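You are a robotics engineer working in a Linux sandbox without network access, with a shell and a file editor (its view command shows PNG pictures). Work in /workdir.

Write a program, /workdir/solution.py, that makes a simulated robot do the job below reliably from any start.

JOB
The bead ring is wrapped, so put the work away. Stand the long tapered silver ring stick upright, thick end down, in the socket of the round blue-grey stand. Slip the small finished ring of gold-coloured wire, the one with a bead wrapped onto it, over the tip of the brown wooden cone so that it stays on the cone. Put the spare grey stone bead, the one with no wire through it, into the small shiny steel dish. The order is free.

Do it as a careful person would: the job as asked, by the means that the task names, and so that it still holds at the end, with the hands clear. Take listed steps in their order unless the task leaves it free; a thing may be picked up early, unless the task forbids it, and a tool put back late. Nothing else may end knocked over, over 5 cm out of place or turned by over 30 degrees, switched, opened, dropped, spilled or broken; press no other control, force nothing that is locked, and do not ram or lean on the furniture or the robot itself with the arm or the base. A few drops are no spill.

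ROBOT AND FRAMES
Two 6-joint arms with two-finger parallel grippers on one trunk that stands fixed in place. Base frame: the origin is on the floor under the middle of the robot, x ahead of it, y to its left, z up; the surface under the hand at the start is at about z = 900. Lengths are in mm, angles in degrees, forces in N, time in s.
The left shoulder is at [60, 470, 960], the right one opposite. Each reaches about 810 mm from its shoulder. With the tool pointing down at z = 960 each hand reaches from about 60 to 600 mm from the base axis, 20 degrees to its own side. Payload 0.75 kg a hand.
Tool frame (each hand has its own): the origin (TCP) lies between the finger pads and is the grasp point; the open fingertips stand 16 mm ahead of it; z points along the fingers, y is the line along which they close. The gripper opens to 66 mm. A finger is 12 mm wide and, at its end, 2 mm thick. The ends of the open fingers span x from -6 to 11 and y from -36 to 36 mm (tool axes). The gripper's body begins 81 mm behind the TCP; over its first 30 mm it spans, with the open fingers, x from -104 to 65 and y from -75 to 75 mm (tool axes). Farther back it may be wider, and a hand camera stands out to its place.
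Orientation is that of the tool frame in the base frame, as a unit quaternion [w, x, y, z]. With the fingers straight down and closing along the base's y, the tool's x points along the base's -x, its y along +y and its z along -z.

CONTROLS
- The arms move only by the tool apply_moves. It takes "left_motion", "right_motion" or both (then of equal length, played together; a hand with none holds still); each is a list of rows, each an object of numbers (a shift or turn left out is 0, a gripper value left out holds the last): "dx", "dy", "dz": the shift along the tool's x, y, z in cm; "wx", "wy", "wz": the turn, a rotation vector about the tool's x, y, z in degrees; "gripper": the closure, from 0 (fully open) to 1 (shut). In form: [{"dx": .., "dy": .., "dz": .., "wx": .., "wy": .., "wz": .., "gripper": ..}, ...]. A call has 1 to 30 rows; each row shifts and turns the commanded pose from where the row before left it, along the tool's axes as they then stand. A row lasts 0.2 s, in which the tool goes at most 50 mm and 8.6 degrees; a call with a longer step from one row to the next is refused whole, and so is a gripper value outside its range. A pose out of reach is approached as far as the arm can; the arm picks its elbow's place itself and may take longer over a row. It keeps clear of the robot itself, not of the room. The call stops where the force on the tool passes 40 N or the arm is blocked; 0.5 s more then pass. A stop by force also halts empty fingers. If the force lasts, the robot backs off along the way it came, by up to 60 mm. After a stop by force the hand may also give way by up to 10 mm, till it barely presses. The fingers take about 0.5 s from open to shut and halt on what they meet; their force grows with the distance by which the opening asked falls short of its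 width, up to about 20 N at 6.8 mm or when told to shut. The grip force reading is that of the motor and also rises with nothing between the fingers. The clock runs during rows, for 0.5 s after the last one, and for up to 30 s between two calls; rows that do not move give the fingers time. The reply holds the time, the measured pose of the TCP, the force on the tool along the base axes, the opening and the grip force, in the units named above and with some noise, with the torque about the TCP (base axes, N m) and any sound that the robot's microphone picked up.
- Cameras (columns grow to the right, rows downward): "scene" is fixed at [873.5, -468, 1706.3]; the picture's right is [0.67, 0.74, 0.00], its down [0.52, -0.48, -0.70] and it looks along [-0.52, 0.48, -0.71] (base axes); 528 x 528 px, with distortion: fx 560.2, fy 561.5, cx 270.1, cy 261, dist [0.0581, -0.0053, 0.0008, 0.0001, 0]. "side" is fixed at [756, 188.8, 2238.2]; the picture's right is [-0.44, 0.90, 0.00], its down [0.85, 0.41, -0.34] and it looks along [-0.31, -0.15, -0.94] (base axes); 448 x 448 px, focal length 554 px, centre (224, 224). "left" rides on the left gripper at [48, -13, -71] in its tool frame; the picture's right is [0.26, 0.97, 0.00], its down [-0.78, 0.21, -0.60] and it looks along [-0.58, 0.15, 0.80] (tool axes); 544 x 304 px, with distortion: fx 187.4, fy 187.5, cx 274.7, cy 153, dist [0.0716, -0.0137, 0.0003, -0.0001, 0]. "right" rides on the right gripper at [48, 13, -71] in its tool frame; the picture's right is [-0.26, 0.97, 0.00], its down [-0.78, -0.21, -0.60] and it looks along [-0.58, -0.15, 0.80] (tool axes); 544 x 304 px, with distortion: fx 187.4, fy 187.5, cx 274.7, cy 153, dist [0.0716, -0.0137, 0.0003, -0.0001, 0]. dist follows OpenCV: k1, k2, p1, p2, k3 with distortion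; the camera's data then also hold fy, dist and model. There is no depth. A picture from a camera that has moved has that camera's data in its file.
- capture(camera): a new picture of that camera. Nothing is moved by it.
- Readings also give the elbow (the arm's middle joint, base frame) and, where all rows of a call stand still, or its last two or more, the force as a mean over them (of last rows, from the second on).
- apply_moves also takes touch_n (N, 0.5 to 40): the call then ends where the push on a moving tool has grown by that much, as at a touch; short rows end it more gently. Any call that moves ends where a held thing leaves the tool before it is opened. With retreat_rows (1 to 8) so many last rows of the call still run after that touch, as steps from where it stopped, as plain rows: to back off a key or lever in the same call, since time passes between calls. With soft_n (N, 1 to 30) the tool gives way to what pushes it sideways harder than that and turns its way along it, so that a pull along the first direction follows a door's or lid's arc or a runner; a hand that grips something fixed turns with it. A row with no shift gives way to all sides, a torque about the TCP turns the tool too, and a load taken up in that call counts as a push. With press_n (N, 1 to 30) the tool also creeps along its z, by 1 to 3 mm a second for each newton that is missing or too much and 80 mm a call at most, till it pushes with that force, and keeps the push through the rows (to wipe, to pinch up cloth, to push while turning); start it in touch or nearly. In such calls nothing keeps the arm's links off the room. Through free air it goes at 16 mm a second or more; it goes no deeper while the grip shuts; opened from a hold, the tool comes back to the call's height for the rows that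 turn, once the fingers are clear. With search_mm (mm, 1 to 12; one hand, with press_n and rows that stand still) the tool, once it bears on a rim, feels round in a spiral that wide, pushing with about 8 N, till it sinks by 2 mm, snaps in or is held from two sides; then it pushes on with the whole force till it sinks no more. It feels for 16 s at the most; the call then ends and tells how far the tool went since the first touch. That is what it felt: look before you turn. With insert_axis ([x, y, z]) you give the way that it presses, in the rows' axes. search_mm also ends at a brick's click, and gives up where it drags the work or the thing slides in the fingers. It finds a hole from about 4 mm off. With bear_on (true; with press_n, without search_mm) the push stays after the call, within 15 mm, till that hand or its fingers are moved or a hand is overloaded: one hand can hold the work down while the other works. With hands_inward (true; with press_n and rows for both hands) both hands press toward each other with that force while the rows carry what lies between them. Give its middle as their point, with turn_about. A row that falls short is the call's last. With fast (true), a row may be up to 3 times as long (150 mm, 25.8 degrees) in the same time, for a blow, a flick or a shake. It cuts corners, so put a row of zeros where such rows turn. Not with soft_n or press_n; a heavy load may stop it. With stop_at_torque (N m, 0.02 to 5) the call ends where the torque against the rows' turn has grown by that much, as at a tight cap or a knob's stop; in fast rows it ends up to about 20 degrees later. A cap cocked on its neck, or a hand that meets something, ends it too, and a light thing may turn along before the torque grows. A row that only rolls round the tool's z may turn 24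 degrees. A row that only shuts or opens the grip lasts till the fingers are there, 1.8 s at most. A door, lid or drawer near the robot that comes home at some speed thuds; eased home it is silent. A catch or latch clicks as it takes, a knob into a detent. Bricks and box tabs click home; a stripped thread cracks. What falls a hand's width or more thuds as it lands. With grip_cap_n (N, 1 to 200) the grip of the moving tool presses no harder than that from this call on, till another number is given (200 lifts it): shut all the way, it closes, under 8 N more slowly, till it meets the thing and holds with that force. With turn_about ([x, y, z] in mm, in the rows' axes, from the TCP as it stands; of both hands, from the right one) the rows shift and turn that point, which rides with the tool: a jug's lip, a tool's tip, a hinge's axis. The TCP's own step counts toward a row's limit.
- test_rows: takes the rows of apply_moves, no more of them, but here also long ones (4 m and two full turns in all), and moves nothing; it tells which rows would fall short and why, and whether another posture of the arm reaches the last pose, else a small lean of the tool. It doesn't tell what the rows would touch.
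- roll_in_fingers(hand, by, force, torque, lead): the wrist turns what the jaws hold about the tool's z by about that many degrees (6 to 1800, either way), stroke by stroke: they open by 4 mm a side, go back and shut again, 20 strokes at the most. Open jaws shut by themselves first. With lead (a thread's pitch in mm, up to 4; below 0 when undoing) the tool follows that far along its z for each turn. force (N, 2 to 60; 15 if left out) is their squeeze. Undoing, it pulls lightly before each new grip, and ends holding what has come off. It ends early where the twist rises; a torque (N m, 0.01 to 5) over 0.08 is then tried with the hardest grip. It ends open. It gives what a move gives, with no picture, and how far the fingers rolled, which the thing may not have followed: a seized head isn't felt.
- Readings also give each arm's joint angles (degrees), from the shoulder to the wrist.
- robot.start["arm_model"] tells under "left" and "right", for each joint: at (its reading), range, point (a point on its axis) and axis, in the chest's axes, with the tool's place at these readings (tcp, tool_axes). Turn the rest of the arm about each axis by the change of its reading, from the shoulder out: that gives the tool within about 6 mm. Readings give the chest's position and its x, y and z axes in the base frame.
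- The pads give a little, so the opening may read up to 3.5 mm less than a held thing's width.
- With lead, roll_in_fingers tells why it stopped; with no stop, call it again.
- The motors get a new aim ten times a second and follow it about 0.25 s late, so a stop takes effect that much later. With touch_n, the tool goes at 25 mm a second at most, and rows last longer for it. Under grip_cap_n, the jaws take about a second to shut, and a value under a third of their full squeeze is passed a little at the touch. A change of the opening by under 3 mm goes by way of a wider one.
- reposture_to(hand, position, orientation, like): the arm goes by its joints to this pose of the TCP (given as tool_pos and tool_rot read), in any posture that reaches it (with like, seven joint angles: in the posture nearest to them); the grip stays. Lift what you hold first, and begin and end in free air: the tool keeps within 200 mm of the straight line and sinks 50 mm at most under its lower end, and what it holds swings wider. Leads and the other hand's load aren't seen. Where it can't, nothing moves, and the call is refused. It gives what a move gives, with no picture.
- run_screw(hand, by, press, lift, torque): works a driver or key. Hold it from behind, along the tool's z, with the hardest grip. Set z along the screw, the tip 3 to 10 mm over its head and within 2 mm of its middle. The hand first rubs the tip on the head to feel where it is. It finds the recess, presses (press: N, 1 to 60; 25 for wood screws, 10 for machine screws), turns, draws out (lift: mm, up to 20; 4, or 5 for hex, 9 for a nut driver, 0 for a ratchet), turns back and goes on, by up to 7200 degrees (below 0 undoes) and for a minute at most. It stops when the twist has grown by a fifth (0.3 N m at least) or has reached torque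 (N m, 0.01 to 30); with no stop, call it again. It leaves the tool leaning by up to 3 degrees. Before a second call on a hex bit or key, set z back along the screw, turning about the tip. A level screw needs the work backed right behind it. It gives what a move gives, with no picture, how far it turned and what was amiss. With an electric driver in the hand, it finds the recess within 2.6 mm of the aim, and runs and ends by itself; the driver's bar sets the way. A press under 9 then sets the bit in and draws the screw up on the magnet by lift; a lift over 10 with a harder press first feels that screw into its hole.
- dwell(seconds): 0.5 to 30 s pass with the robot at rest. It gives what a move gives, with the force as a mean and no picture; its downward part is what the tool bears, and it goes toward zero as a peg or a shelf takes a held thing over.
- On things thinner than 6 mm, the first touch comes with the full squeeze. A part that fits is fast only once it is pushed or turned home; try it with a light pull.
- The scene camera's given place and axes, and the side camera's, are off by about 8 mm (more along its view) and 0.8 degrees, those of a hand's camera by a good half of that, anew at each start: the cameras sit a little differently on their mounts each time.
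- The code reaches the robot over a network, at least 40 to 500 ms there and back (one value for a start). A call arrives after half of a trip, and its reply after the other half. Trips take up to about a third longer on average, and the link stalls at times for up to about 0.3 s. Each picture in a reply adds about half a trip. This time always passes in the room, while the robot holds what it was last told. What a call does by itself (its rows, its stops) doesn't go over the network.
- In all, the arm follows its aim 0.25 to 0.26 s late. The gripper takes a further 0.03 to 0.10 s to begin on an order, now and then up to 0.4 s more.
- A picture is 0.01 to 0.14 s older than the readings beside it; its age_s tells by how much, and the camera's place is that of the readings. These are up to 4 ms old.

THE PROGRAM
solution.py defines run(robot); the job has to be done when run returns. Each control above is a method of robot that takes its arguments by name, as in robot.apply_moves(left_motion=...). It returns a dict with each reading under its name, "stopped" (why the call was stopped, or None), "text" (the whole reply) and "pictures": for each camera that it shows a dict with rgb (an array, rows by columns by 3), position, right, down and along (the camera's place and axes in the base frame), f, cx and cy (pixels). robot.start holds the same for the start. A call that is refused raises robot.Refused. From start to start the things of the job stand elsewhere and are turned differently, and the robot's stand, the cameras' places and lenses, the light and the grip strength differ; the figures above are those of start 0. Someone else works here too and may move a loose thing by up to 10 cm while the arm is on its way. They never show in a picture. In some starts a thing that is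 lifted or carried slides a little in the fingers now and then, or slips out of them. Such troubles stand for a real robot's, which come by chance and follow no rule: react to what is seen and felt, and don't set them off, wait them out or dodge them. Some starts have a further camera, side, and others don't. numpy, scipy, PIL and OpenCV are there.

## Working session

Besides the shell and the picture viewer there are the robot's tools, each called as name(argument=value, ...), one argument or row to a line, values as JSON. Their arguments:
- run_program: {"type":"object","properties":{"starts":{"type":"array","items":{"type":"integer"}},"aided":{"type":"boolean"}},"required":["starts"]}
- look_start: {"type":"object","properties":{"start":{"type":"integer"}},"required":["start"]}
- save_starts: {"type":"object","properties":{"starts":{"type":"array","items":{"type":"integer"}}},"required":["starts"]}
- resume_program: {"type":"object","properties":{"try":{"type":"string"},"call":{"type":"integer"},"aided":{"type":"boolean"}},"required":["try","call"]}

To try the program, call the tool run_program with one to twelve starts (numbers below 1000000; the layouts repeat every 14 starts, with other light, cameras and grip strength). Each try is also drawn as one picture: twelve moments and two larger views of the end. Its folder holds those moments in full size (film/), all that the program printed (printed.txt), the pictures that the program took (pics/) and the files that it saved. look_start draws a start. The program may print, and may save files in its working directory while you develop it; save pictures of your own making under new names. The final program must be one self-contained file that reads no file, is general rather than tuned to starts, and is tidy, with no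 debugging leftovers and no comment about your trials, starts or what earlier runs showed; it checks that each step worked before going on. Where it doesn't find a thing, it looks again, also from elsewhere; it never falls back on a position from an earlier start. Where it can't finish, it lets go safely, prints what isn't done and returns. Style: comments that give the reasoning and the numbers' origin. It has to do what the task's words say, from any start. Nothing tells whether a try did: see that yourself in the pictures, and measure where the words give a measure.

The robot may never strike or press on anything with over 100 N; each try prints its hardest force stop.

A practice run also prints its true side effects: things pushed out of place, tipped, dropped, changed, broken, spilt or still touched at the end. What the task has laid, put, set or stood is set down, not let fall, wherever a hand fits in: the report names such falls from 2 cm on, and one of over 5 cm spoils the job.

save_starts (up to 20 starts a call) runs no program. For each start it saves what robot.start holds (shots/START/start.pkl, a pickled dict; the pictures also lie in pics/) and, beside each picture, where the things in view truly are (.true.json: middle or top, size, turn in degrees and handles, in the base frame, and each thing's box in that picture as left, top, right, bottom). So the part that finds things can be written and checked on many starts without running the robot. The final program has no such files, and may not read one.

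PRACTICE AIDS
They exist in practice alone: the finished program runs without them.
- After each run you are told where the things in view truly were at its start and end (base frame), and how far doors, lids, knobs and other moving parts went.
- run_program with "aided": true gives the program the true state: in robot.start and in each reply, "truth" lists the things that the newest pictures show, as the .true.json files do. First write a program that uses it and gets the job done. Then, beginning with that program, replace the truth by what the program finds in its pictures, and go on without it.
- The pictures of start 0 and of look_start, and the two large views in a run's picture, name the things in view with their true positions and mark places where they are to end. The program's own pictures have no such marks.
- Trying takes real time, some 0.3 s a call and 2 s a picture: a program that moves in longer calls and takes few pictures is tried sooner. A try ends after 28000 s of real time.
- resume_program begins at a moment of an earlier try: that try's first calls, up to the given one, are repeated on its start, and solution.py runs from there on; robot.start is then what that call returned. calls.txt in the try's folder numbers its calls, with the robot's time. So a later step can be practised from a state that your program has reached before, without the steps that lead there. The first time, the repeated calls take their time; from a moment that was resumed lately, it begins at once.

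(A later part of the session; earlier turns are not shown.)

```bash
cd /workdir; ls; cat build.sh; wc -l src/*; cat src/a_head.py src/b_picture.py src/c_shapes.py
```

```text
D1.pkl
R_009_start0.pkl
R_009_start1.pkl
S.pkl
__pycache__
an1.py
an2.py
an3.py
an4.py
an5.py
an6.py
build.sh
crop.py
dev
ed.py
fit3.pkl
lib.py
mont.py
pics
rp.py
runs
shots
solution.py
src
src_v1
src_v2
start0
t1.py
t10.py
t11.py
t12.py
t13.py
t14.py
t15.py
t16.py
t17.py
t2.py
t3.py
t4.py
t5.py
t6.py
t7.py
t8.py
t9.py
#!/bin/bash
# build.sh dev|final
cd /workdir
cat src/[a-z]_*.py > solution.py
[ "$1" = final ] || cat dev/wrap.py >> solution.py
python3 -m py_compile solution.py && wc -l solution.py
   56 src/a_head.py
   65 src/b_picture.py
  170 src/c_shapes.py
  101 src/d_find.py
   78 src/e_belief.py
  187 src/f_arm.py
  238 src/g_bench.py
  374 src/h_jobs.py
 1269 total
import cv2
import numpy as np
from scipy.ndimage import maximum_filter1d
from scipy.spatial.transform import Rotation

TABLE = 900.0  # the height of the bench
EDGE = 230.0   # x of its near edge


def unit(v):
    return v / np.linalg.norm(v, axis=-1, keepdims=True)


def pose(place=(0, 0, 0), turn=(0, 0, 0)):
    """4 x 4 pose from a place and a rotation vector (degrees)."""
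    T = np.eye(4)
    T[:3, :3] = cv2.Rodrigues(np.radians(np.array(turn, float)))[0]
    T[:3, 3] = place
    return T


def frame(v):
    """4 x 4 pose(s) from x, y, z and the turns about x, then y, then z."""
    v = np.asarray(v, float)
    T = np.zeros(v.shape[:-1] + (4, 4))
    T[..., :3, :3] = Rotation.from_euler('xyz', v[..., 3:], degrees=True).as_matrix()
    T[..., :3, 3] = v[..., :3]
    T[..., 3, 3] = 1
    return T


def numbers(T):
    """The inverse of frame()."""
    return np.r_[T[:3, 3], Rotation.from_matrix(T[:3, :3]).as_euler('xyz', degrees=True)]


def turn_of(T):
    return Rotation.from_matrix(T[:3, :3]).as_rotvec(degrees=True)


def carry(T, X):
    """Points X (n x 3) carried by the pose(s) T."""
    return np.asarray(X, float) @ T[..., :3, :3].swapaxes(-1, -2) + T[..., None, :3, 3]


def heading(yaw):
    return np.array([np.cos(np.radians(yaw)), np.sin(np.radians(yaw)), 0])


def wrap(angle):
    return (angle + 180) % 360 - 180


inv = np.linalg.inv
norm = np.linalg.norm


class Picture:
    """A picture with its lens. Its pose is the given one until something better is known."""

    def __init__(self, data):
        axes = np.array([data['right'], data['down'], data['along']]).T
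        self.pose = pose(data['position'], Rotation.from_matrix(axes).as_rotvec(degrees=True))
        self.f = np.array([data['f'], data.get('fy', data['f'])])
        self.centre = np.array([data['cx'], data['cy']]) - 0.5  # pixel 0 spans 0 to 1
        self.dist = np.array(data.get('dist', np.zeros(5)), float)
        rgb = np.asarray(data['rgb'], np.float32) + 4  # keeps ratios calm in black parts
        self.size = np.array(rgb.shape[1::-1])
        # All colours are taken relative to the wood, which cancels exposure and colour cast.
        # The wood is the median of the yellower half of what lies on the bench.
        grid = np.mgrid[:self.size[0]:4, :self.size[1]:4].reshape(2, -1).T
        seen = rgb[grid[:, 1], grid[:, 0]][on_bench(self.on_plane(grid, TABLE))]
        seen = seen if len(seen) > 50 else rgb.reshape(-1, 3)
        yellow = seen[:, 1] - seen[:, 2]
        self.wood = np.median(seen[yellow >= np.percentile(yellow, 50)], axis=0)
        self.rgb = cv2.GaussianBlur(rgb / self.wood, (0, 0), 0.6)

    def bend(self, x, y):
        k1, k2, p1, p2, k3 = self.dist
        r2 = np.minimum(x * x + y * y, 3.5)  # the polynomial folds back beyond the corners
        k = r2 * (k1 + r2 * (k2 + r2 * k3))
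        return x * k + 2 * p1 * x * y + p2 * (r2 + 2 * x * x), y * k + p1 * (r2 + 2 * y * y) + 2 * p2 * x * y

    def pixels(self, Y):
        """Pixels of points given in the camera's own axes."""
        depth = np.maximum(Y[..., 2], 1e-3)
        x, y = Y[..., 0] / depth, Y[..., 1] / depth
        dx, dy = self.bend(x, y)
        return np.stack([x + dx, y + dy], -1) * self.f + self.centre

    def project(self, X):
        return self.pixels(carry(inv(self.pose), np.atleast_2d(X)))

    def on_plane(self, uv, z):
        """Where the pixels' rays meet the level plane at height z; far off if they don't."""
        x0, y0 = x, y = np.moveaxis((np.asarray(uv, float) - self.centre) / self.f, -1, 0)
        for _ in range(6):
            dx, dy = self.bend(x, y)
            x, y = x0 - dx, y0 - dy
        ray = np.stack([x, y, np.ones_like(x)], -1) @ self.pose[:3, :3].T
        return self.pose[:3, 3] + ray * ((z - self.pose[2, 3]) / np.minimum(ray[..., 2:], -1e-3))

    def shows(self, uv, margin=2):
        return ((uv >= margin) & (uv <= self.size - 1 - margin)).all(-1)

    def sample(self, uv):
        at = np.clip(uv, -9, 9999).astype(np.float32).reshape(-1, uv.shape[-2], 2)
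        out = cv2.remap(self.rgb, at, None, cv2.INTER_LINEAR, borderMode=cv2.BORDER_REPLICATE)
        return out.reshape(uv.shape[:-1] + (3,))


def on_bench(X):
    """The part of the bench that the arms reach (810 mm from shoulders at x = 60)."""
    return (X[..., 0] > 190) & (X[..., 0] < 830) & (np.abs(X[..., 1]) < 640)


def tones(rgb):
    """Lightness, blueness and redness of colours relative to the wood (1, 0, 0 for wood)."""
    r, g, b = np.moveaxis(rgb, -1, 0)
    return (r + g) / 2, (b - g) / (b + g), (r - g) / (r + g)



# ---------------------------------------------------------------- what the things look like
# A shape, seen from a given eye point, is a list of curves (points, tangents, cue, half width
# in mm). Tangents run so that tangent x line of sight points out of the thing. A cue rates the
# colours inside, on and outside the curve; 1 is a clear match. Sizes are in mm, measured from
# close pictures; profiles list radius and height.

BALANCE = 110.0  # from the stick's thick end to its centre of mass, by its volume: its origin
STAND = np.array([(45, 0), (45, 10.1), (22, 15), (20.8, 17), (20.8, 58.6), (18.5, 60)])
CONE = np.array([(27, 0), (27, 6.1), (13.5, 8), (3.5, 76.2), (1.5, 77.6)])
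STICK = np.array([(11.3, 0), (12.5, 1.2), (12.5, 69), (11.8, 73), (5.6, 290)]) - (0, BALANCE)
GROOVE = 71 - BALANCE  # the dark groove, 3 mm wide, behind the stick's handle
LOOP = 13.5            # from the ring's stone to the middle of its loop


def light(c):
    return (c[..., 0] + c[..., 1]) / 2


def yellow(c):
    """0.5 for the wood and 0 for any grey, so that highlights don't show."""
    return c[..., 0] - c[..., 2] / 2


def is_wood(c):
    lightness, blue, red = tones(c)
    return (lightness > 0.42) & (blue < 0.15) & (red < 0.08)


def dark_edge(inner, on, outer):
    return (light(outer) - light(inner)) / 0.2


def grey_edge(inner, on, outer):
    """Bare wood counts against it; a black finger that hides it counts as nothing."""
    return (0.9 * yellow(outer) - yellow(inner)) / 0.08


def any_edge(inner, on, outer):
    return norm(outer - inner, axis=-1) / 0.15


def wire_line(inner, on, outer):
    return norm(on - (inner + outer) / 2, axis=-1) / 0.1


def dark_line(inner, on, outer):
    return (np.minimum(light(inner), light(outer)) - light(on)) / 0.1


def facing(X, tangent, outward, eye):
    side = np.sign((np.cross(tangent, X - eye) * outward).sum(-1, keepdims=True))
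    return X, tangent * np.where(side == 0, 1, side)


def circle(radius, z, count, eye):
    a = np.linspace(0, 2 * np.pi, count, endpoint=False)
    out = np.c_[np.cos(a), np.sin(a), 0 * a]
    return facing(out * radius + [0, 0, z], np.cross([0, 0, 1], out), out, eye)


def flank(profile, i, angle, step, eye):
    """The straight line at that angle on the i-th section of a turned solid."""
    out = np.array([np.cos(angle), np.sin(angle), 0])
    a, b = (out * r + [0, 0, z] for r, z in profile[i:i + 2])
    count = max(1, int((b - a)[2] / step))
    share = (np.arange(count)[:, None] + 0.5) / count
    return facing(a + share * (b - a), np.tile(unit(b - a), (count, 1)), out, eye)


def joined(curves):
    return [np.concatenate(part) for part in zip(*curves)]


def silhouette(profile, eye, step=3.5):
    """The outline of a solid turned about z, with points about step mm apart."""
    curves = [circle(r, z, max(12, int(6.3 * r / step)), eye) for r, z in profile]
    slopes = np.diff(profile[:, 0]) / np.diff(profile[:, 1])
    at_eye = profile[:-1, 0] + slopes * (eye[2] - profile[:-1, 1])  # each section's radius there
    for i, c in enumerate(at_eye / max(norm(eye[:2]), 1e-6)):
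        if abs(c) < 1:
            curves += [flank(profile, i, np.arctan2(eye[1], eye[0]) + s * np.arccos(c), step, eye)
                       for s in (1, -1)]
    X, tangent = joined(curves)
    # A point is on the outline if the ray that passes just outside it misses every section.
    d = X + 0.02 * step * unit(np.cross(tangent, X - eye)) - eye
    hit = np.zeros(len(X), bool)
    for i, (slope, r) in enumerate(zip(slopes, at_eye)):
        a = d[:, 0] ** 2 + d[:, 1] ** 2 - (slope * d[:, 2]) ** 2
        b = d[:, :2] @ eye[:2] - r * slope * d[:, 2]
        near, far = np.sort((profile[i:i + 2, 1:] - eye[2]) / (d[:, 2] + 1e-9), axis=0)
        for t in (near, far, np.clip(-b / (a + 1e-12), near, far)):
            hit |= (t > 0) & (a * t * t + 2 * b * t + eye[:2] @ eye[:2] < r * r)
    return X[~hit], tangent[~hit]


def stone(radii, eye):
    """The outline of a bead, which is a superellipsoid of power 2.7. It is small enough to take
    the rays as parallel: each point is the farthest one in a direction square to them."""
    sight, dual = unit(-eye), 2.7 / 1.7
    side = unit(np.cross(sight, (0.3, 0.5, 0.8)))
    a = np.linspace(0, 2 * np.pi, 40, endpoint=False)[:, None]
    out = np.cos(a) * side + np.sin(a) * np.cross(sight, side)
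    share = np.abs(out * radii) / norm(out * radii, dual, axis=1, keepdims=True)
    return np.sign(out) * radii * share ** (dual - 1), np.cross(sight, out)


def stand_shape(eye):
    return [(*silhouette(STAND, eye), dark_edge, 0)]


def cone_shape(eye):
    return [(*silhouette(CONE, eye), dark_edge, 0)]


def dish_shape(eye):
    """The outer wall mirrors the wood and the inside the room, so only the rim stands out."""
    return [(*circle(42, 29, 72, eye), grey_edge, 0)]


def bead_shape(eye, cue=grey_edge):
    return [(*stone((7.5, 5.5, 3), eye), cue, 0)]


def ring_shape(eye):
    """The origin is in the ring's stone, which stands on edge; the loop lies towards -x."""
    loop = np.array([-LOOP, 0, 0])
    X, tangent = circle(9.9, 0, 40, eye - loop)
    free = X[:, 0] < 7
    B, along = stone((3, 7.5, 5.5), eye)
    outer = np.cross(along, unit(B - eye))[:, 0] > -0.3
    return [(X[free] + loop, tangent[free], wire_line, 0.7), (B[outer], along[outer], grey_edge, 0)]


def near_arc(radius, z, eye):
    """The third of a circle round the stick that faces the eye."""
    X, tangent = circle(radius, z, 36, eye)
    front = unit(X[:, :2]) @ unit(eye[:2]) > 0.5
    return facing(X[front], tangent[front], np.array([0, 0, -1]), eye)


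def along_x(curves):
    """Turns a solid's z axis into the x axis, along which the stick runs."""
    return [(np.roll(X, 1, 1), np.roll(tangent, 1, 1), *rest) for X, tangent, *rest in curves]


def lying_stick_shape(eye):
    """The stick's sides mirror the wood, so what shows is the grey band between the two lines
    where it mirrors the horizon, half way from the eye's direction. The band's square end and
    the groove tell the thick end."""
    eye = np.roll(eye, -1)
    angle, across = np.arctan2(eye[1], eye[0]), np.cross(unit(eye * [1, 1, 0]), [0, 0, 1])
    band = joined(facing(*flank(STICK, i, (angle + horizon) / 2, step, eye), across * side, eye)
                  for i, step in ((1, 5), (3, 9)) for horizon, side in ((0, 1), (np.pi, -1)))
    end = [part[np.abs(near_arc(1, 0, eye)[0] @ across) < 0.6] for part in near_arc(12.5, -BALANCE, eye)]
    return along_x([(*band, grey_edge, 1.5), (*end, grey_edge, 1.5), (*near_arc(11.5, GROOVE, eye), dark_line, 1.5)])


def raised_stick_shape(eye):
    eye = np.roll(eye, -1)
    return along_x([(*silhouette(STICK, eye), any_edge, 0), (*near_arc(11.5, GROOVE, eye), dark_line, 1.5)])


def fingers_shape(gap):
    """The three edges of each fingertip that a hand's own camera sees, in the tool frame."""
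    edges = np.array([((-10, 2.3, -8.4), (-2.1, 0.25, 14.6)), ((-0.4, 0.15, 16.4), (6.6, 0.2, 16.5)),
                      ((8.9, 1.8, 14.7), (12.4, 7.0, 0.7))]) + (0, gap / 2, 0)
    return [(*joined((np.linspace(a, b, 10) * (1, s, 1), np.tile(unit(b - a) * (s, 1, s), (10, 1)))
                     for s in (1, -1) for a, b in edges), dark_edge, 0)]
```

```bash
cd /workdir; cat src/d_find.py src/e_belief.py
```

```text
# ---------------------------------------------------------------- finding things in a picture

def traced(pic, T, X, tangent):
    """Pixels, outward normals and pixels per mm of a curve whose thing has the pose(s) T in the camera."""
    Y = carry(T, X)
    uv = pic.pixels(Y)
    way = pic.pixels(carry(T, X + 0.1 * tangent)) - uv
    return uv, unit(way[..., ::-1] * [1, -1] + 1e-12), pic.f[0] / np.maximum(Y[..., 2:], 20)


def rate(pic, cue, uv, normal, step):
    """How well the colours step pixels to either side match the cue; 0 where that can't be told."""
    seen = pic.shows(uv)
    if cue in (dark_edge, wire_line):  # common inside things too, so they need bare wood around them
        seen &= is_wood(pic.sample(uv + (step + 1.5) * normal))
    return cue(*(pic.sample(uv + k * step * normal) for k in (-1, 0, 1))) * seen


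def search(pic, shape, base, start, spread):
    """The pose within about spread of start (both as for frame(), and relative to base, a pose
    in the camera) that matches the picture best, and its score, from 0 to 1."""
    best, rng = np.array(start, float), np.random.default_rng(0)
    for share, count, step in ((1, 2500, 2.0), (0.35, 500, 1.5), (0.12, 400, 1.2), (0.04, 200, 1.0)):
        tries = best + rng.uniform(-1, 1, (count, 6)) * spread * share
        tries[0] = best
        score, weight, T = np.zeros(count), 0, base @ frame(tries)
        for X, tangent, cue, width in shape(inv(T[0])[:3, 3]):
            shown = np.flatnonzero(pic.shows(pic.pixels(carry(T[0], X))))
            weight += np.sqrt(max(len(shown), len(X) / 2))  # up to half may lie outside the picture
            if len(shown):
                some = shown[::1 + len(shown) // 50]
                uv, normal, scale = traced(pic, T, X[some], tangent[some])
                match = rate(pic, cue, uv, normal, step + width * scale)
                score += np.tanh(match).mean(-1) * np.sqrt(len(shown))
        best = tries[score.argmax()]
    return best, score.max() / weight


def matches(pic, shape, T, reach):
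    """The shape's points whose cue is met within reach pixels, the pixels there, and the normals."""
    offsets, found = np.arange(-reach, reach + 0.01, 0.125), []
    for X, tangent, cue, width in shape(inv(T)[:3, 3]):
        if len(X):
            uv, normal, scale = traced(pic, T, X, tangent)
            match = rate(pic, cue, uv[:, None] + normal[:, None] * offsets[:, None], normal[:, None],
                         1 + width * scale[:, None])
            best = (match * np.exp(-(offsets / reach) ** 2 / 8)).argmax(1)  # of two alike, the nearer
            if cue is any_edge:  # a streak of light inside may be the stronger edge: take the outermost
                peaks = (match > 0.5) & (match == maximum_filter1d(match, 9))
                best = (peaks * np.arange(len(offsets)))[:, :-1].argmax(1)
            met = (match[np.arange(len(uv)), best] > 0.4) & (best > 0) & (best < len(offsets) - 1)
            found.append((X[met], (uv + normal * offsets[best, None])[met], normal[met]))
    return joined(found)


CELL = 2.0  # mm per cell of the bench's map
MAP = np.moveaxis(np.mgrid[190:830:CELL, -640:640:CELL], 0, -1)


def patch(inner, outer):
    """A mean over a disc or annulus of the map (radii in mm)."""
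    n = int(outer / CELL)
    r = CELL * np.hypot(*np.mgrid[-n:n + 1, -n:n + 1])
    k = ((r >= inner) & (r <= outer)).astype(np.float32)
    return k / k.sum()


def spots(pic, name):
    """Likely places (x, y, yaw) of a thing. The picture is laid on a level map at the thing's
    height, where the thing has its true size, and is filtered for a patch of that size."""
    z = TABLE + {'stand': 10, 'cone': 6, 'dish': 29, 'stick': 14}.get(name, 4)
    uv = pic.project(np.concatenate([MAP, np.full(MAP.shape[:2] + (1,), z)], -1))
    shown = pic.shows(uv).astype(np.float32)
    lightness, blue, red = tones(pic.sample(uv))
    grey = np.clip(blue / 0.2, 0, 1) * shown
    yaw = np.zeros_like(grey)
    if name in ('bead', 'ring'):  # a dark speck with nothing dark anywhere around it
        soft = cv2.GaussianBlur(lightness, (0, 0), 1)
        score = (1 - soft / cv2.erode(soft, (patch(15, 17) > 0).astype(np.uint8))) * shown / 0.3
    elif name == 'stick':
        score = np.zeros_like(grey)
        offset = np.moveaxis(np.mgrid[-75:76, -75:76], 0, -1) * CELL
        for angle in range(0, 180, 4):
            along, side = np.abs(np.moveaxis(offset @ pose(turn=(0, 0, angle))[:2, :2], -1, 0))
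            band, beside = (along < 145) & (side < 7), (along < 145) & (np.abs(side - 24) < 7)
            response = cv2.filter2D(grey, -1, np.float32(band / band.sum() - 1.5 * beside / beside.sum()))
            yaw[response > score] = angle
            score = np.maximum(score, response)
        score /= 0.5
    else:
        radius = 27 if name == 'cone' else 43
        like = np.clip(red / 0.1, 0, 1) * shown if name == 'cone' else grey
        score = cv2.filter2D(like, -1, patch(0, radius)) - cv2.filter2D(like, -1, patch(radius + 3, radius + 15))
        score /= 0.7
    peaks = (score > 0.35) & (score == cv2.dilate(score, np.ones((21, 21))))
    found = np.c_[MAP[peaks], yaw[peaks]][np.argsort(-score[peaks])][:6]
    if name == 'stick':  # either end may be the thick one
        found = np.array([(*(place[:2] - (145 - BALANCE) * heading(place[2] + turn)[:2]), place[2] + turn)
                          for place in found[:2] for turn in (0, 180)])
    return found


# ---------------------------------------------------------------- what is known, and how well

class Belief:
    """A Kalman filter over named blocks of six numbers: the things' poses, the cameras' mounts
    and the errors of the joints' readings. Every picture of a known thing calibrates the arm."""

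    def __init__(self):
        self.slots, self.used = {}, set()
        self.x, self.P = np.zeros(0), np.zeros((0, 0))

    def __contains__(self, name):
        return name in self.slots

    def __getitem__(self, name):
        self.used.add(name)
        return self.x[self.slots[name]].copy()

    def blur(self, name, sigma, keep=1.0):
        i = self.slots[name]
        self.x[i] *= keep
        self.P[i] *= keep
        self.P[:, i] *= keep
        self.P[i, i] += np.square(sigma)

    def reset(self, name, sigma, value=0):
        if name not in self:
            self.slots[name] = len(self.x) + np.arange(6)
            self.x, self.P = np.pad(self.x, (0, 6)), np.pad(self.P, (0, 6))
        self.blur(name, sigma, keep=0)
        self.x[self.slots[name]] = value

    def slope(self, f):
        """The value of f, which reads this belief, and its derivatives by all the numbers."""
        self.used = set()
        y = f()
        H = np.zeros((len(y), len(self.x)))
        for i in np.concatenate([self.slots[name] for name in self.used]):
            self.x[i] += 0.001
            H[:, i] = (f() - y) / 0.001
            self.x[i] -= 0.001
        return y, H

    def spread(self, seen):
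        """Three standard deviations of the pose that seen() gives, in its own axes."""
        back = inv(seen())
        H = self.slope(lambda: numbers(back @ seen()))[1]
        return 3 * np.sqrt(np.abs(np.diag(H @ self.P @ H.T)))

    def fit(self, pic, shape, seen, T):
        """Makes seen(), the believed pose of a shape in the camera, agree with the picture,
        where it was found at T. Changes nothing and is False if that is beyond belief."""
        prior, P = self.x.copy(), self.P
        for reach in (3, 2.5, 2, 1.5):
            X, uv, normal = matches(pic, shape, T, reach)
            if len(X) < 8:
                break
            miss, H = self.slope(lambda: ((pic.pixels(carry(seen(), X)) - uv) * normal).sum(-1))
            miss += H @ (prior - self.x)
            # Neighbouring points err alike, so an outline counts as 12 points of 0.35 px, and
            # blur and shadow may swell all of it by some 0.6 px.
            weight = full = np.full(len(X), 12 / max(len(X), 12) / 0.35 ** 2)
            for _ in range(4):
                swell = weight / (weight.sum() + 0.6 ** -2)
                A = H.T * weight - np.outer(H.T @ weight, swell)
                gain = inv(np.eye(len(P)) + A @ H @ P)
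                pull = -gain @ A @ miss
                left = miss + H @ P @ pull
                weight = full / (1 + ((left - swell @ left) / 0.7) ** 2)  # stray edges count less
            self.x = prior + P @ pull
            T = seen()
        # The squared Mahalanobis distance of at most six freedoms passes 28 once in 10000 times.
        if len(X) < 8 or pull @ P @ pull > 28:
            self.x = prior
            return False
        self.P = (P @ gain + gain.T @ P) / 2
        return True
```

```bash
cd /workdir; cat src/f_arm.py src/g_bench.py
```

```text
# ---------------------------------------------------------------- the arms

class Trouble(Exception):
    """A step did not work."""


JOINTS = [0, 1, 3, 4, 5, 6]  # the third of the seven readings stands for no joint
# How far each joint trails its command because of friction, measured by stepping to and fro.
FRICTION = np.array([0.1, 0.9, 0.42, 0.2, 0.4, 0.45])
# How much of a reading's error changes from posture to posture (degrees), as pictures show it.
PLAY = np.array([0.12, 0.2, 0.2, 0.35, 0.35, 0.45])
TIP = np.array([3.0, 0, 16.5])  # the middle of the fingertips' end edges, in the tool frame


def aim(yaw, tilt=0):
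    """The tool points down, then leans towards the heading yaw; its camera is on the low side."""
    return pose(turn=(0, 0, yaw)) @ pose(turn=(0, 180 - tilt, 0))


def raised(T, height):
    return pose((0, 0, height)) @ T


def eased(count):
    """Shares of a way that start and end gently, so that the soft joints don't overshoot."""
    t = np.arange(1, count + 1) / count
    t = (t + t * t * (3 - 2 * t)) / 2
    return np.r_[t[:-1], (3 + np.r_[0, t][-2]) / 4, 1]


class Arm:
    """All poses that go in or out are true ones: the readings plus their believed errors."""

    def __init__(self, bench, side):
        self.bench, self.belief, self.side = bench, bench.belief, side
        start = bench.robot.start
        model = start['arm_model'][side]
        at, point = model['at'], np.array(model['point'])
        self.limits = np.array(model['range'])[JOINTS].T
        self.sense = model['axis'][0][2]  # the left arm mirrors the right one
        self.shoulder = point[1] + np.round(start['chest position'])
        upper = point[3] - point[1]
        self.lengths = norm([upper, point[5] - point[3], model['tcp'] - point[5]], axis=1)
        self.crook = np.degrees(np.arctan2(upper @ heading(self.sense * at[0]), upper[2])) - at[1]
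        # The task puts the errors at some mm and 2 to 6 degrees, mostly in the wrist.
        self.belief.reset(side + ' mount', (2.6, 2.8, 5.3, 0.4, 0.4, 0.4))
        self.belief.reset(side + ' offsets', (0.6, 0.6, 0.6, 2.5, 2, 4.5))
        self.belief.reset(side + ' play', 0)
        self.q = np.zeros(6)
        self.read(start)
        self.command, self.sag, self.opening = self.reading, np.zeros(6), 66
        self.taken = None  # the tool's pose when it last took hold of something
        self.mount = inv(self.reading) @ Picture(start['pictures'][side]).pose

    def read(self, reply):
        q = np.array(reply[self.side + '_joint angles'])[JOINTS]
        # The part of the error that comes from play and load is renewed as the arm moves.
        keep = np.exp(-0.02 - np.abs(q - self.q).sum() / 40)
        self.belief.blur(self.side + ' play', PLAY * np.sqrt(1 - keep * keep), keep)
        self.q, self.gap = q, reply[self.side + '_finger_gap']
        w, x, y, z = reply[self.side + '_tool_rot']
        self.reading = pose(reply[self.side + '_tool_pos'], Rotation.from_quat((x, y, z, w)).as_rotvec(True))

    def forward(self, q):
        upper, fore, hand = self.lengths
        return (pose(self.shoulder, (0, 0, self.sense * q[0])) @ pose(turn=(0, q[1] + self.crook, 0))
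                @ pose((0, 0, upper), (0, q[2] - self.crook, 0)) @ pose((0, 0, fore), (0, 0, self.sense * q[3]))
                @ pose(turn=(0, q[4], 0)) @ pose((0, 0, hand), (0, 0, self.sense * q[5])))

    def error(self):
        return self.belief[self.side + ' offsets'] + self.belief[self.side + ' play']

    def joints(self, T, margin=4):
        """The readings at which the tool is at T, or None if a joint is less than margin degrees
        from its end. The elbow keeps farther from straight, where the force reading runs wild."""
        upper, fore, hand = self.lengths
        wrist = T[:3, 3] - hand * T[:3, 2] - self.shoulder
        c = (wrist @ wrist - upper ** 2 - fore ** 2) / (2 * upper * fore)
        if abs(c) > np.cos(np.radians(2.5 * margin)):
            return None
        elbow, yaw = np.degrees([np.arccos(c), np.arctan2(wrist[1], wrist[0])])
        lean = np.degrees(np.arctan2(norm(wrist[:2]), wrist[2]) - np.arctan2(fore * np.sqrt(1 - c * c), upper + fore * c))
        W = inv(pose(turn=(0, 0, yaw)) @ pose(turn=(0, lean + elbow, 0))) @ T
        twist = np.degrees(np.arctan(W[1, 2] / (W[0, 2] + 1e-12)))  # of two wrist postures the less twisted
        W = pose(turn=(0, 0, -twist)) @ W
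        pitch, roll = np.degrees([np.arctan2(W[0, 2], W[2, 2]), np.arctan2(W[1, 0], W[1, 1])])
        s = self.sense
        q = np.array([s * yaw, lean - self.crook, elbow + self.crook, s * twist, pitch, s * roll]) - self.error()
        return q if (q > self.limits[0] + margin).all() and (q < self.limits[1] - margin).all() else None

    def tool(self):
        return self.forward(self.q + self.error()) @ inv(self.forward(self.q)) @ self.reading

    def camera(self):
        return self.tool() @ self.mount @ frame(self.belief[self.side + ' mount'])

    def azimuth(self, X):
        return np.degrees(np.arctan2(X[1] - self.shoulder[1], X[0] - self.shoulder[0]))

    def distance(self, X):
        return norm(X[:2] - self.shoulder[:2])

    def send(self, rows, **options):
        for i in range(0, len(rows), 30):
            reply = self.bench.robot.apply_moves(**{self.side + '_motion': rows[i:i + 30]}, **options)
            for arm in self.bench.arms:
                arm.read(reply)
            if reply['stopped'] or 'out of reach' in reply['text']:
                self.command = self.reading  # the next rows count from where it stopped
                raise Trouble(f"the {self.side} arm stopped: {reply['stopped'] or 'out of reach'}")

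    def follow(self, path, free=True, **options):
        """Moves the joints along the path. Each command leads by the joint's friction and sag;
        at the end it goes back to the middle, where nothing creeps. The sag is learnt from
        where a move through free air ends."""
        path = np.array([self.q, *path])
        steps = np.diff(path, axis=0)
        way = np.sign(steps) * (np.abs(path[-1] - path[0]) + np.abs(steps) > 0.12)  # readings step by 0.1
        lead = self.sag + 0.85 * FRICTION * way
        rows = []
        for q in (path[0] + lead[0], *(path[1:] + lead), *[path[-1] + lead[-1]] * 2, *[path[-1] + self.sag] * 2):
            goal = self.forward(q)
            step = inv(self.command) @ goal
            count = int(max(norm(step[:3, 3]) / 49, norm(turn_of(step)) / 8.5)) + 1  # the rows' limits
            for k in range(count):
                shift, turn = (inv(self.command) @ goal)[:3, 3] / (count - k), turn_of(step) / count
                rows.append(dict(zip(('dx', 'dy', 'dz', 'wx', 'wy', 'wz'), np.r_[shift / 10, turn].tolist())))
                self.command = self.command @ pose(shift, turn)
        rows[0]['gripper'] = 1 - self.opening / 66
        self.send(rows, **options)
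        if free:
            self.sag = np.clip(self.sag - 0.6 * np.clip(self.q - path[-1], -1, 1), -2.5, 2.5)

    def line(self, T, step=20, **options):
        """Straight to T, step mm a row."""
        now = self.tool()
        shift, turn = T[:3, 3] - now[:3, 3], turn_of(inv(now) @ T)
        shares = eased(int(max(norm(shift) / step, norm(turn) / 6)) + 1)
        path = [self.joints(pose(t * shift) @ now @ pose(turn=t * turn), 1) for t in shares]
        if any(q is None for q in path):
            raise Trouble(f'the {self.side} arm cannot go straight there')
        self.follow(path, **options)

    def settle(self, T, within, point=TIP, tries=3):
        """Corrects what a move has left, till that point of the tool is within so many mm of its
        aim. Height matters less, and the shoulder's friction makes it the hardest to set."""
        for _ in range(tries):
            if norm((carry(self.tool(), [point]) - carry(T, [point])) * (1, 1, 0.2)) < within:
                return
            self.line(T)

    def travel(self, T, speed=6):
        """To T by the joints, speed degrees a row, in the lowest arc that clears the things."""
        goal = self.joints(T, 1)
        if goal is None:
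            raise Trouble(f'the {self.side} arm cannot reach there')

        def arc(lift):
            count = np.abs(goal - self.q).max() / speed, norm((T - self.tool())[:3, 3]) / (5 * speed)
            t = eased(int(max(count) + 2 * lift / speed) + 2)[:, None]
            return self.q + t * (goal - self.q) + np.minimum(1, 2 - 4 * np.abs(t - 0.5)) * [0, -lift, 0, 0, lift, 0]

        def room(path):
            return self.bench.room(self, np.array([self.forward(q + self.error()) for q in path]))

        needed = min(15, room([self.q, goal]) - 1)
        path = max((arc(lift) for lift in (0, 3, 6, 10, 15, 22)), key=lambda path: min(room(path), needed))
        if room(path) < min(0, needed - 5):
            raise Trouble(f'the {self.side} arm has no clear way')
        self.follow(path)

    def grip(self, opening, force=200):
        self.opening = min(opening, 66)
        self.send([{'gripper': 1 - self.opening / 66}, {'dx': 0.0}, {'dx': 0.0}], grip_cap_n=force)

    def hull(self):
        """Points on the hand, in the tool frame: fingers and camera as the pictures show them,
        body and wrist as the task gives them."""
        half = max(self.gap, self.opening) / 2
        fingers = [(TIP[0] + sx * (5 + 0.34 * back), sy * (half + 2 + 0.25 * back), TIP[2] - back)
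                   for back in range(0, 90, 12) for sx in (-1, 0, 1) for sy in (-1, 1)]
        camera = self.mount[:3, 3] + np.mgrid[-22:23:22, -22:23:22, -23:1:23].reshape(3, -1).T @ self.mount[:3, :3].T
        body = np.mgrid[-104:65:8j, -75:75:7j, -111:-81:2j].reshape(3, -1).T
        wrist = np.mgrid[-40:40:3j, -40:40:3j, -230:-130:4j].reshape(3, -1).T
        return np.vstack([fingers, camera, body, wrist])


# ---------------------------------------------------------------- the bench and what is on it

SHAPES = dict(stand=stand_shape, cone=cone_shape, dish=dish_shape,
              bead=bead_shape, ring=ring_shape, stick=lying_stick_shape)
RESTS = dict(bead=(3, 0), ring=(5.5, -10), stick=(11.3, 1.8))  # height and pitch of a lying thing
POSTS = dict(stand=((45, 12), (22, 60)), cone=((27, 8), (12, 78)), dish=((42, 29),))  # radius, height
SPINE = np.outer(np.linspace(0, 290, 16) - BALANCE, [1, 0, 0])  # points along the stick, thick end first
# How far a thing may sit off in the fingers (standard deviations, as for frame()).
SLACK = dict(bead=(2, 1, 1.5, 3, 8, 8), ring=(2, 1, 1.5, 3, 8, 8), stick=(4, 1, 2, 0, 3, 0.7))
PARK = (240, 0, 190)  # from its own shoulder: there a hand is out of the other's way and of the cameras' view


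def matched(pic, name, x, y, yaw=0):
    """The pose and score of a thing that rests on the bench near a likely spot."""
    height, pitch = RESTS.get(name, (0, 0))
    # Part of the stick may be hidden, so its line is found first, and then the groove along it.
    spreads = dict(bead=[(3, 3, 0, 0, 0, 90)], ring=[(4, 4, 0, 0, 0, 180)],
                   stick=[(10, 18, 0, 0, 0, 4), (110, 1.5, 0, 0, 0, 0.5), (5, 4, 0, 0, 0, 2)])
    for spread in spreads.get(name, [(14, 14, 15, 3, 3, 0)]):
        level = pose((x, y, TABLE), (0, 0, yaw))
        v, score = search(pic, SHAPES[name], inv(pic.pose) @ level, (0, 0, height, 0, pitch, 0), spread)
        x, y, _, _, _, yaw = v = numbers(level @ frame(v))
    return v, score


def candidates(pic, name, within=np.inf):
    """Poses, best first, of what looks like the thing no farther than within mm from the camera."""
    found = [matched(pic, name, *spot) for spot in spots(pic, name)
             if norm(pic.pose[:3, 3] - (*spot[:2], TABLE)) < within]
    found = sorted((f for f in found if f[1] > 0.55), key=lambda f: -f[1])
    if name == 'dish':  # the stand's foot makes a grey circle of the same size, only lower down
        feet = [pic.on_plane(pic.project(v[:3] + (0, 0, 29))[0], TABLE + 10) for v, _ in found]
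        found = [f for f, X in zip(found, feet) if matched(pic, 'stand', *X[:2])[1] < min(0.55, f[1] - 0.2)]
    return [v for v, _ in found]


class Bench:
    def __init__(self, robot):
        self.robot, self.belief = robot, Belief()
        self.holder = {}        # thing: the arm that holds it; its pose then counts from the tool
        self.calibrated = set()
        self.arms = [Arm(self, side) for side in ('left', 'right')]

    def place(self, name):
        T = frame(self.belief[name])
        return self.holder[name].tool() @ T if name in self.holder else T

    def where(self, name):
        return self.place(name)[:3, 3]

    def other(self, arm):
        return self.arms[arm is self.arms[0]]

    def nearest(self, *places):
        return min(self.arms, key=lambda arm: max(map(arm.distance, places)))

    # -- seeing

    def loosen(self, name):
        """Forgets how sure a thing's pose was: it has been moved, or has slid in the fingers."""
        sigma = SLACK[name] if name in self.holder else (30, 30, 0.3, 0, 0, 20 * (name in RESTS))
        self.belief.reset(name, sigma, self.belief[name])

    def lay(self, name, v):
        """Notes that the thing rests on the bench near the pose v."""
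        height, pitch = RESTS.get(name, (0, 0))
        self.belief.reset(name, 0, (*v[:2], TABLE + height, 0, pitch, v[5]))
        self.loosen(name)

    def hold(self, name, arm):
        v = numbers(inv(arm.tool()) @ self.place(name))
        self.holder[name], arm.taken = arm, arm.tool()
        # The jaws centre it, and turn the stick into line with them.
        self.belief.reset(name, 0, (v[0], 0, *v[2:5], 180 * round(v[5] / 180) if name == 'stick' else v[5]))
        self.loosen(name)

    def release(self, name):
        self.belief.reset(name, 0, numbers(self.place(name)))
        del self.holder[name]

    def track(self, pic, arm, shape, place, name=None):
        """Looks for a shape where it is expected, and corrects the belief by it."""
        def seen():
            return inv(arm.camera()) @ place()
        slide = 2 * np.array(SLACK[name]) if name in self.holder else 1
        v, score = search(pic, shape, seen(), np.zeros(6), np.minimum(self.belief.spread(seen), 25) + slide)
        T = seen() @ frame(v)
        if score < 0.45:
            return False
        if self.belief.fit(pic, shape, seen, T):
            return True
        if name is None:
            return False
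        self.loosen(name)
        return self.belief.fit(pic, shape, seen, T)

    def spot(self, pic, arm, name):
        """Looks for a thing anywhere in a hand's picture where it would be large enough to tell."""
        pic.pose = arm.camera()
        for v in candidates(pic, name, 320 if name in ('bead', 'ring') else 420):
            if name != 'bead' or matched(pic, 'ring', *v[:2])[1] < 0.62:
                self.lay(name, v)
                self.belief.fit(pic, SHAPES[name], lambda: inv(arm.camera()) @ self.place(name), inv(pic.pose) @ frame(v))
                return True
        return False

    def look(self, arm, *names):
        """Takes a picture with that hand's camera, corrects the belief by it, and returns it
        if it shows all the things named."""
        pic = Picture(self.robot.capture(camera=arm.side)['pictures'][arm.side])
        arm.reading = pic.pose @ inv(arm.mount)  # the arm may have crept since its last reply
        if arm not in self.calibrated and self.track(pic, arm, lambda eye: fingers_shape(arm.gap), arm.tool):
            self.calibrated.add(arm)
        missing = set(names)
        for name in dict.fromkeys((*POSTS, *{'ring'} & set(self.holder), *names)):
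            known, held = name in self.belief, name in self.holder
            if known and name not in names:
                middle = carry(inv(arm.camera()), [self.where(name)])
                if norm(middle) > 420 or not pic.shows(pic.pixels(middle))[0]:
                    continue
            shape = raised_stick_shape if held and name == 'stick' else SHAPES[name]
            if (known and self.track(pic, arm, shape, lambda: self.place(name), name)
                    or not held and self.spot(pic, arm, name)):
                missing.discard(name)
        pic.pose = arm.camera()
        return None if missing else pic

    def hints(self, name, near):
        """Places at which to look for a thing, the likelier ones first."""
        def likely(pictures):
            # From afar the ring and the bead are just specks, which a hand has to tell apart.
            kind = 'bead' if name == 'ring' else name
            places = [carry(frame(v), focus)[0]
                      for camera in fixed for v in candidates(Picture(pictures(camera)), kind)]
            return places if near is None else sorted(places, key=lambda X: norm(X - near))

        focus = [(-70 * (name == 'stick'), 0, 0)]  # of the stick, the handle tells the most
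        fixed = [camera for camera in ('scene', 'side') if camera in self.robot.start['pictures']]
        if name in self.belief:
            near = carry(self.place(name), focus)[0]
            yield near
        else:
            yield from likely(self.robot.start['pictures'].get)
        for arm in self.arms:
            if arm not in self.holder.values():
                self.park(arm)
        yield from likely(lambda camera: self.robot.capture(camera=camera)['pictures'][camera])
        grid = [np.array((x, y, TABLE)) for y in range(-525, 526, 150) for x in (290, 420, 550)]
        yield from grid if near is None else sorted(grid, key=lambda X: norm(X - near))

    def inspect(self, name, arm=None, near=None):
        """Goes and takes a picture of a thing from close by, with the given arm or else the nearer one."""
        tried = []
        for X in self.hints(name, near):
            if any(norm(X[:2] - Y) < 35 for Y in tried):
                continue
            tried.append(X[:2])
            eyes = arm or self.nearest(X)

            def view(tilt, turn):  # 130 mm up, the hand clears all that stands on the bench
                return (pose((*X[:2], TABLE)) @ aim(eyes.azimuth(X) + turn, tilt)
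                        @ pose((15, 0, -130 / np.cos(np.radians(tilt)) - tilt / 3)))
            choice = self.choose(eyes, view, leans(50, (0, 30, -30)))
            if choice:
                self.park(self.other(eyes))
                if eyes not in self.holder.values():
                    eyes.opening = 66
                eyes.travel(view(*choice))
                pic = self.look(eyes, name)
                if pic:
                    return pic
        raise Trouble(f'the {name} is nowhere to be seen')

    # -- keeping clear

    def room(self, arm, T, skip=None):
        """The least distance between the hand, with what it holds, at the poses T and the things;
        without skip, the thing that is being worked on, the bench counts too."""
        X = arm.hull()
        if self.holder.get('stick') is arm:
            X = np.vstack([X, *(carry(frame(self.belief['stick']), SPINE + side) for side in
                                ((0, 12, 0), (0, -12, 0), (0, 0, 12), (0, 0, -12)))])
        X = carry(T, X).reshape(-1, 3)
        posts = [(self.where(name), radius, TABLE + height) for name in POSTS
                 if name in self.belief and name != skip for radius, height in POSTS[name]]
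        if 'stick' in self.belief and skip != 'stick' and self.holder.get('stick') is not arm:
            posts += [(P, 14, P[2] + 13) for P in carry(self.place('stick'), SPINE)]
        return min([X[:, 2].min() - TABLE if skip is None else np.inf] +
                   [np.maximum(norm(X[:, :2] - P[:2], axis=1) - radius, X[:, 2] - top).min() for P, radius, top in posts])

    def choose(self, arm, target, choices, heights=(0,), skip=None):
        """Of the choices (cost, arguments), the arguments of the cheapest target (a pose or several)
        that the arm reaches at all these heights; each mm short of 15 mm of room costs 2.
        None if none will do."""
        best, lowest = None, np.inf
        for cost, arguments in sorted(choices):
            if cost >= lowest:
                break
            T = np.reshape([raised(target(*arguments), height) for height in heights], (-1, 4, 4))
            if all(arm.joints(one, 11) is not None for one in T[::-1]):
                room = self.room(arm, T, skip)
                cost += 2 * max(15 - room, 0)
                if room > 0 and cost < lowest:
                    best, lowest = arguments, cost
        return best

    def parked(self, arm):
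        return norm(arm.tool()[:3, 3] - arm.shoulder - PARK) < 40

    def park(self, arm):
        if not self.parked(arm):
            arm.travel(pose(arm.shoulder + PARK) @ aim(0), speed=8)

    def approach(self, arm, name, target, choices, height):
        """Brings the tool to that height over the best target, which depends on where the named
        thing is, till a look from there agrees. Returns that target, still as a function."""
        self.park(self.other(arm))
        for _ in range(6):
            choice = self.choose(arm, target, choices, (0, height), name)
            if choice is None:
                raise Trouble(f'the {arm.side} arm cannot get at the {name}')
            before = target(*choice)
            arm.travel(raised(before, height))
            if not self.look(arm, name):
                self.inspect(name, arm)
                continue
            change = inv(before) @ target(*choice)
            if norm(change[:3, 3]) < 8 and norm(turn_of(change)) < 12:
                return lambda: target(*choice)
        raise Trouble(f'the {name} does not stay in one place')


def leans(most, turns, back=False):
    """Choices (cost, (tilt, turn)): upright and unturned is best."""
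    return [(abs(tilt) / 5 + abs(turn) / 30, (tilt, turn))
            for tilt in range(-most if back else 0, most + 1, 5) for turn in turns]
```

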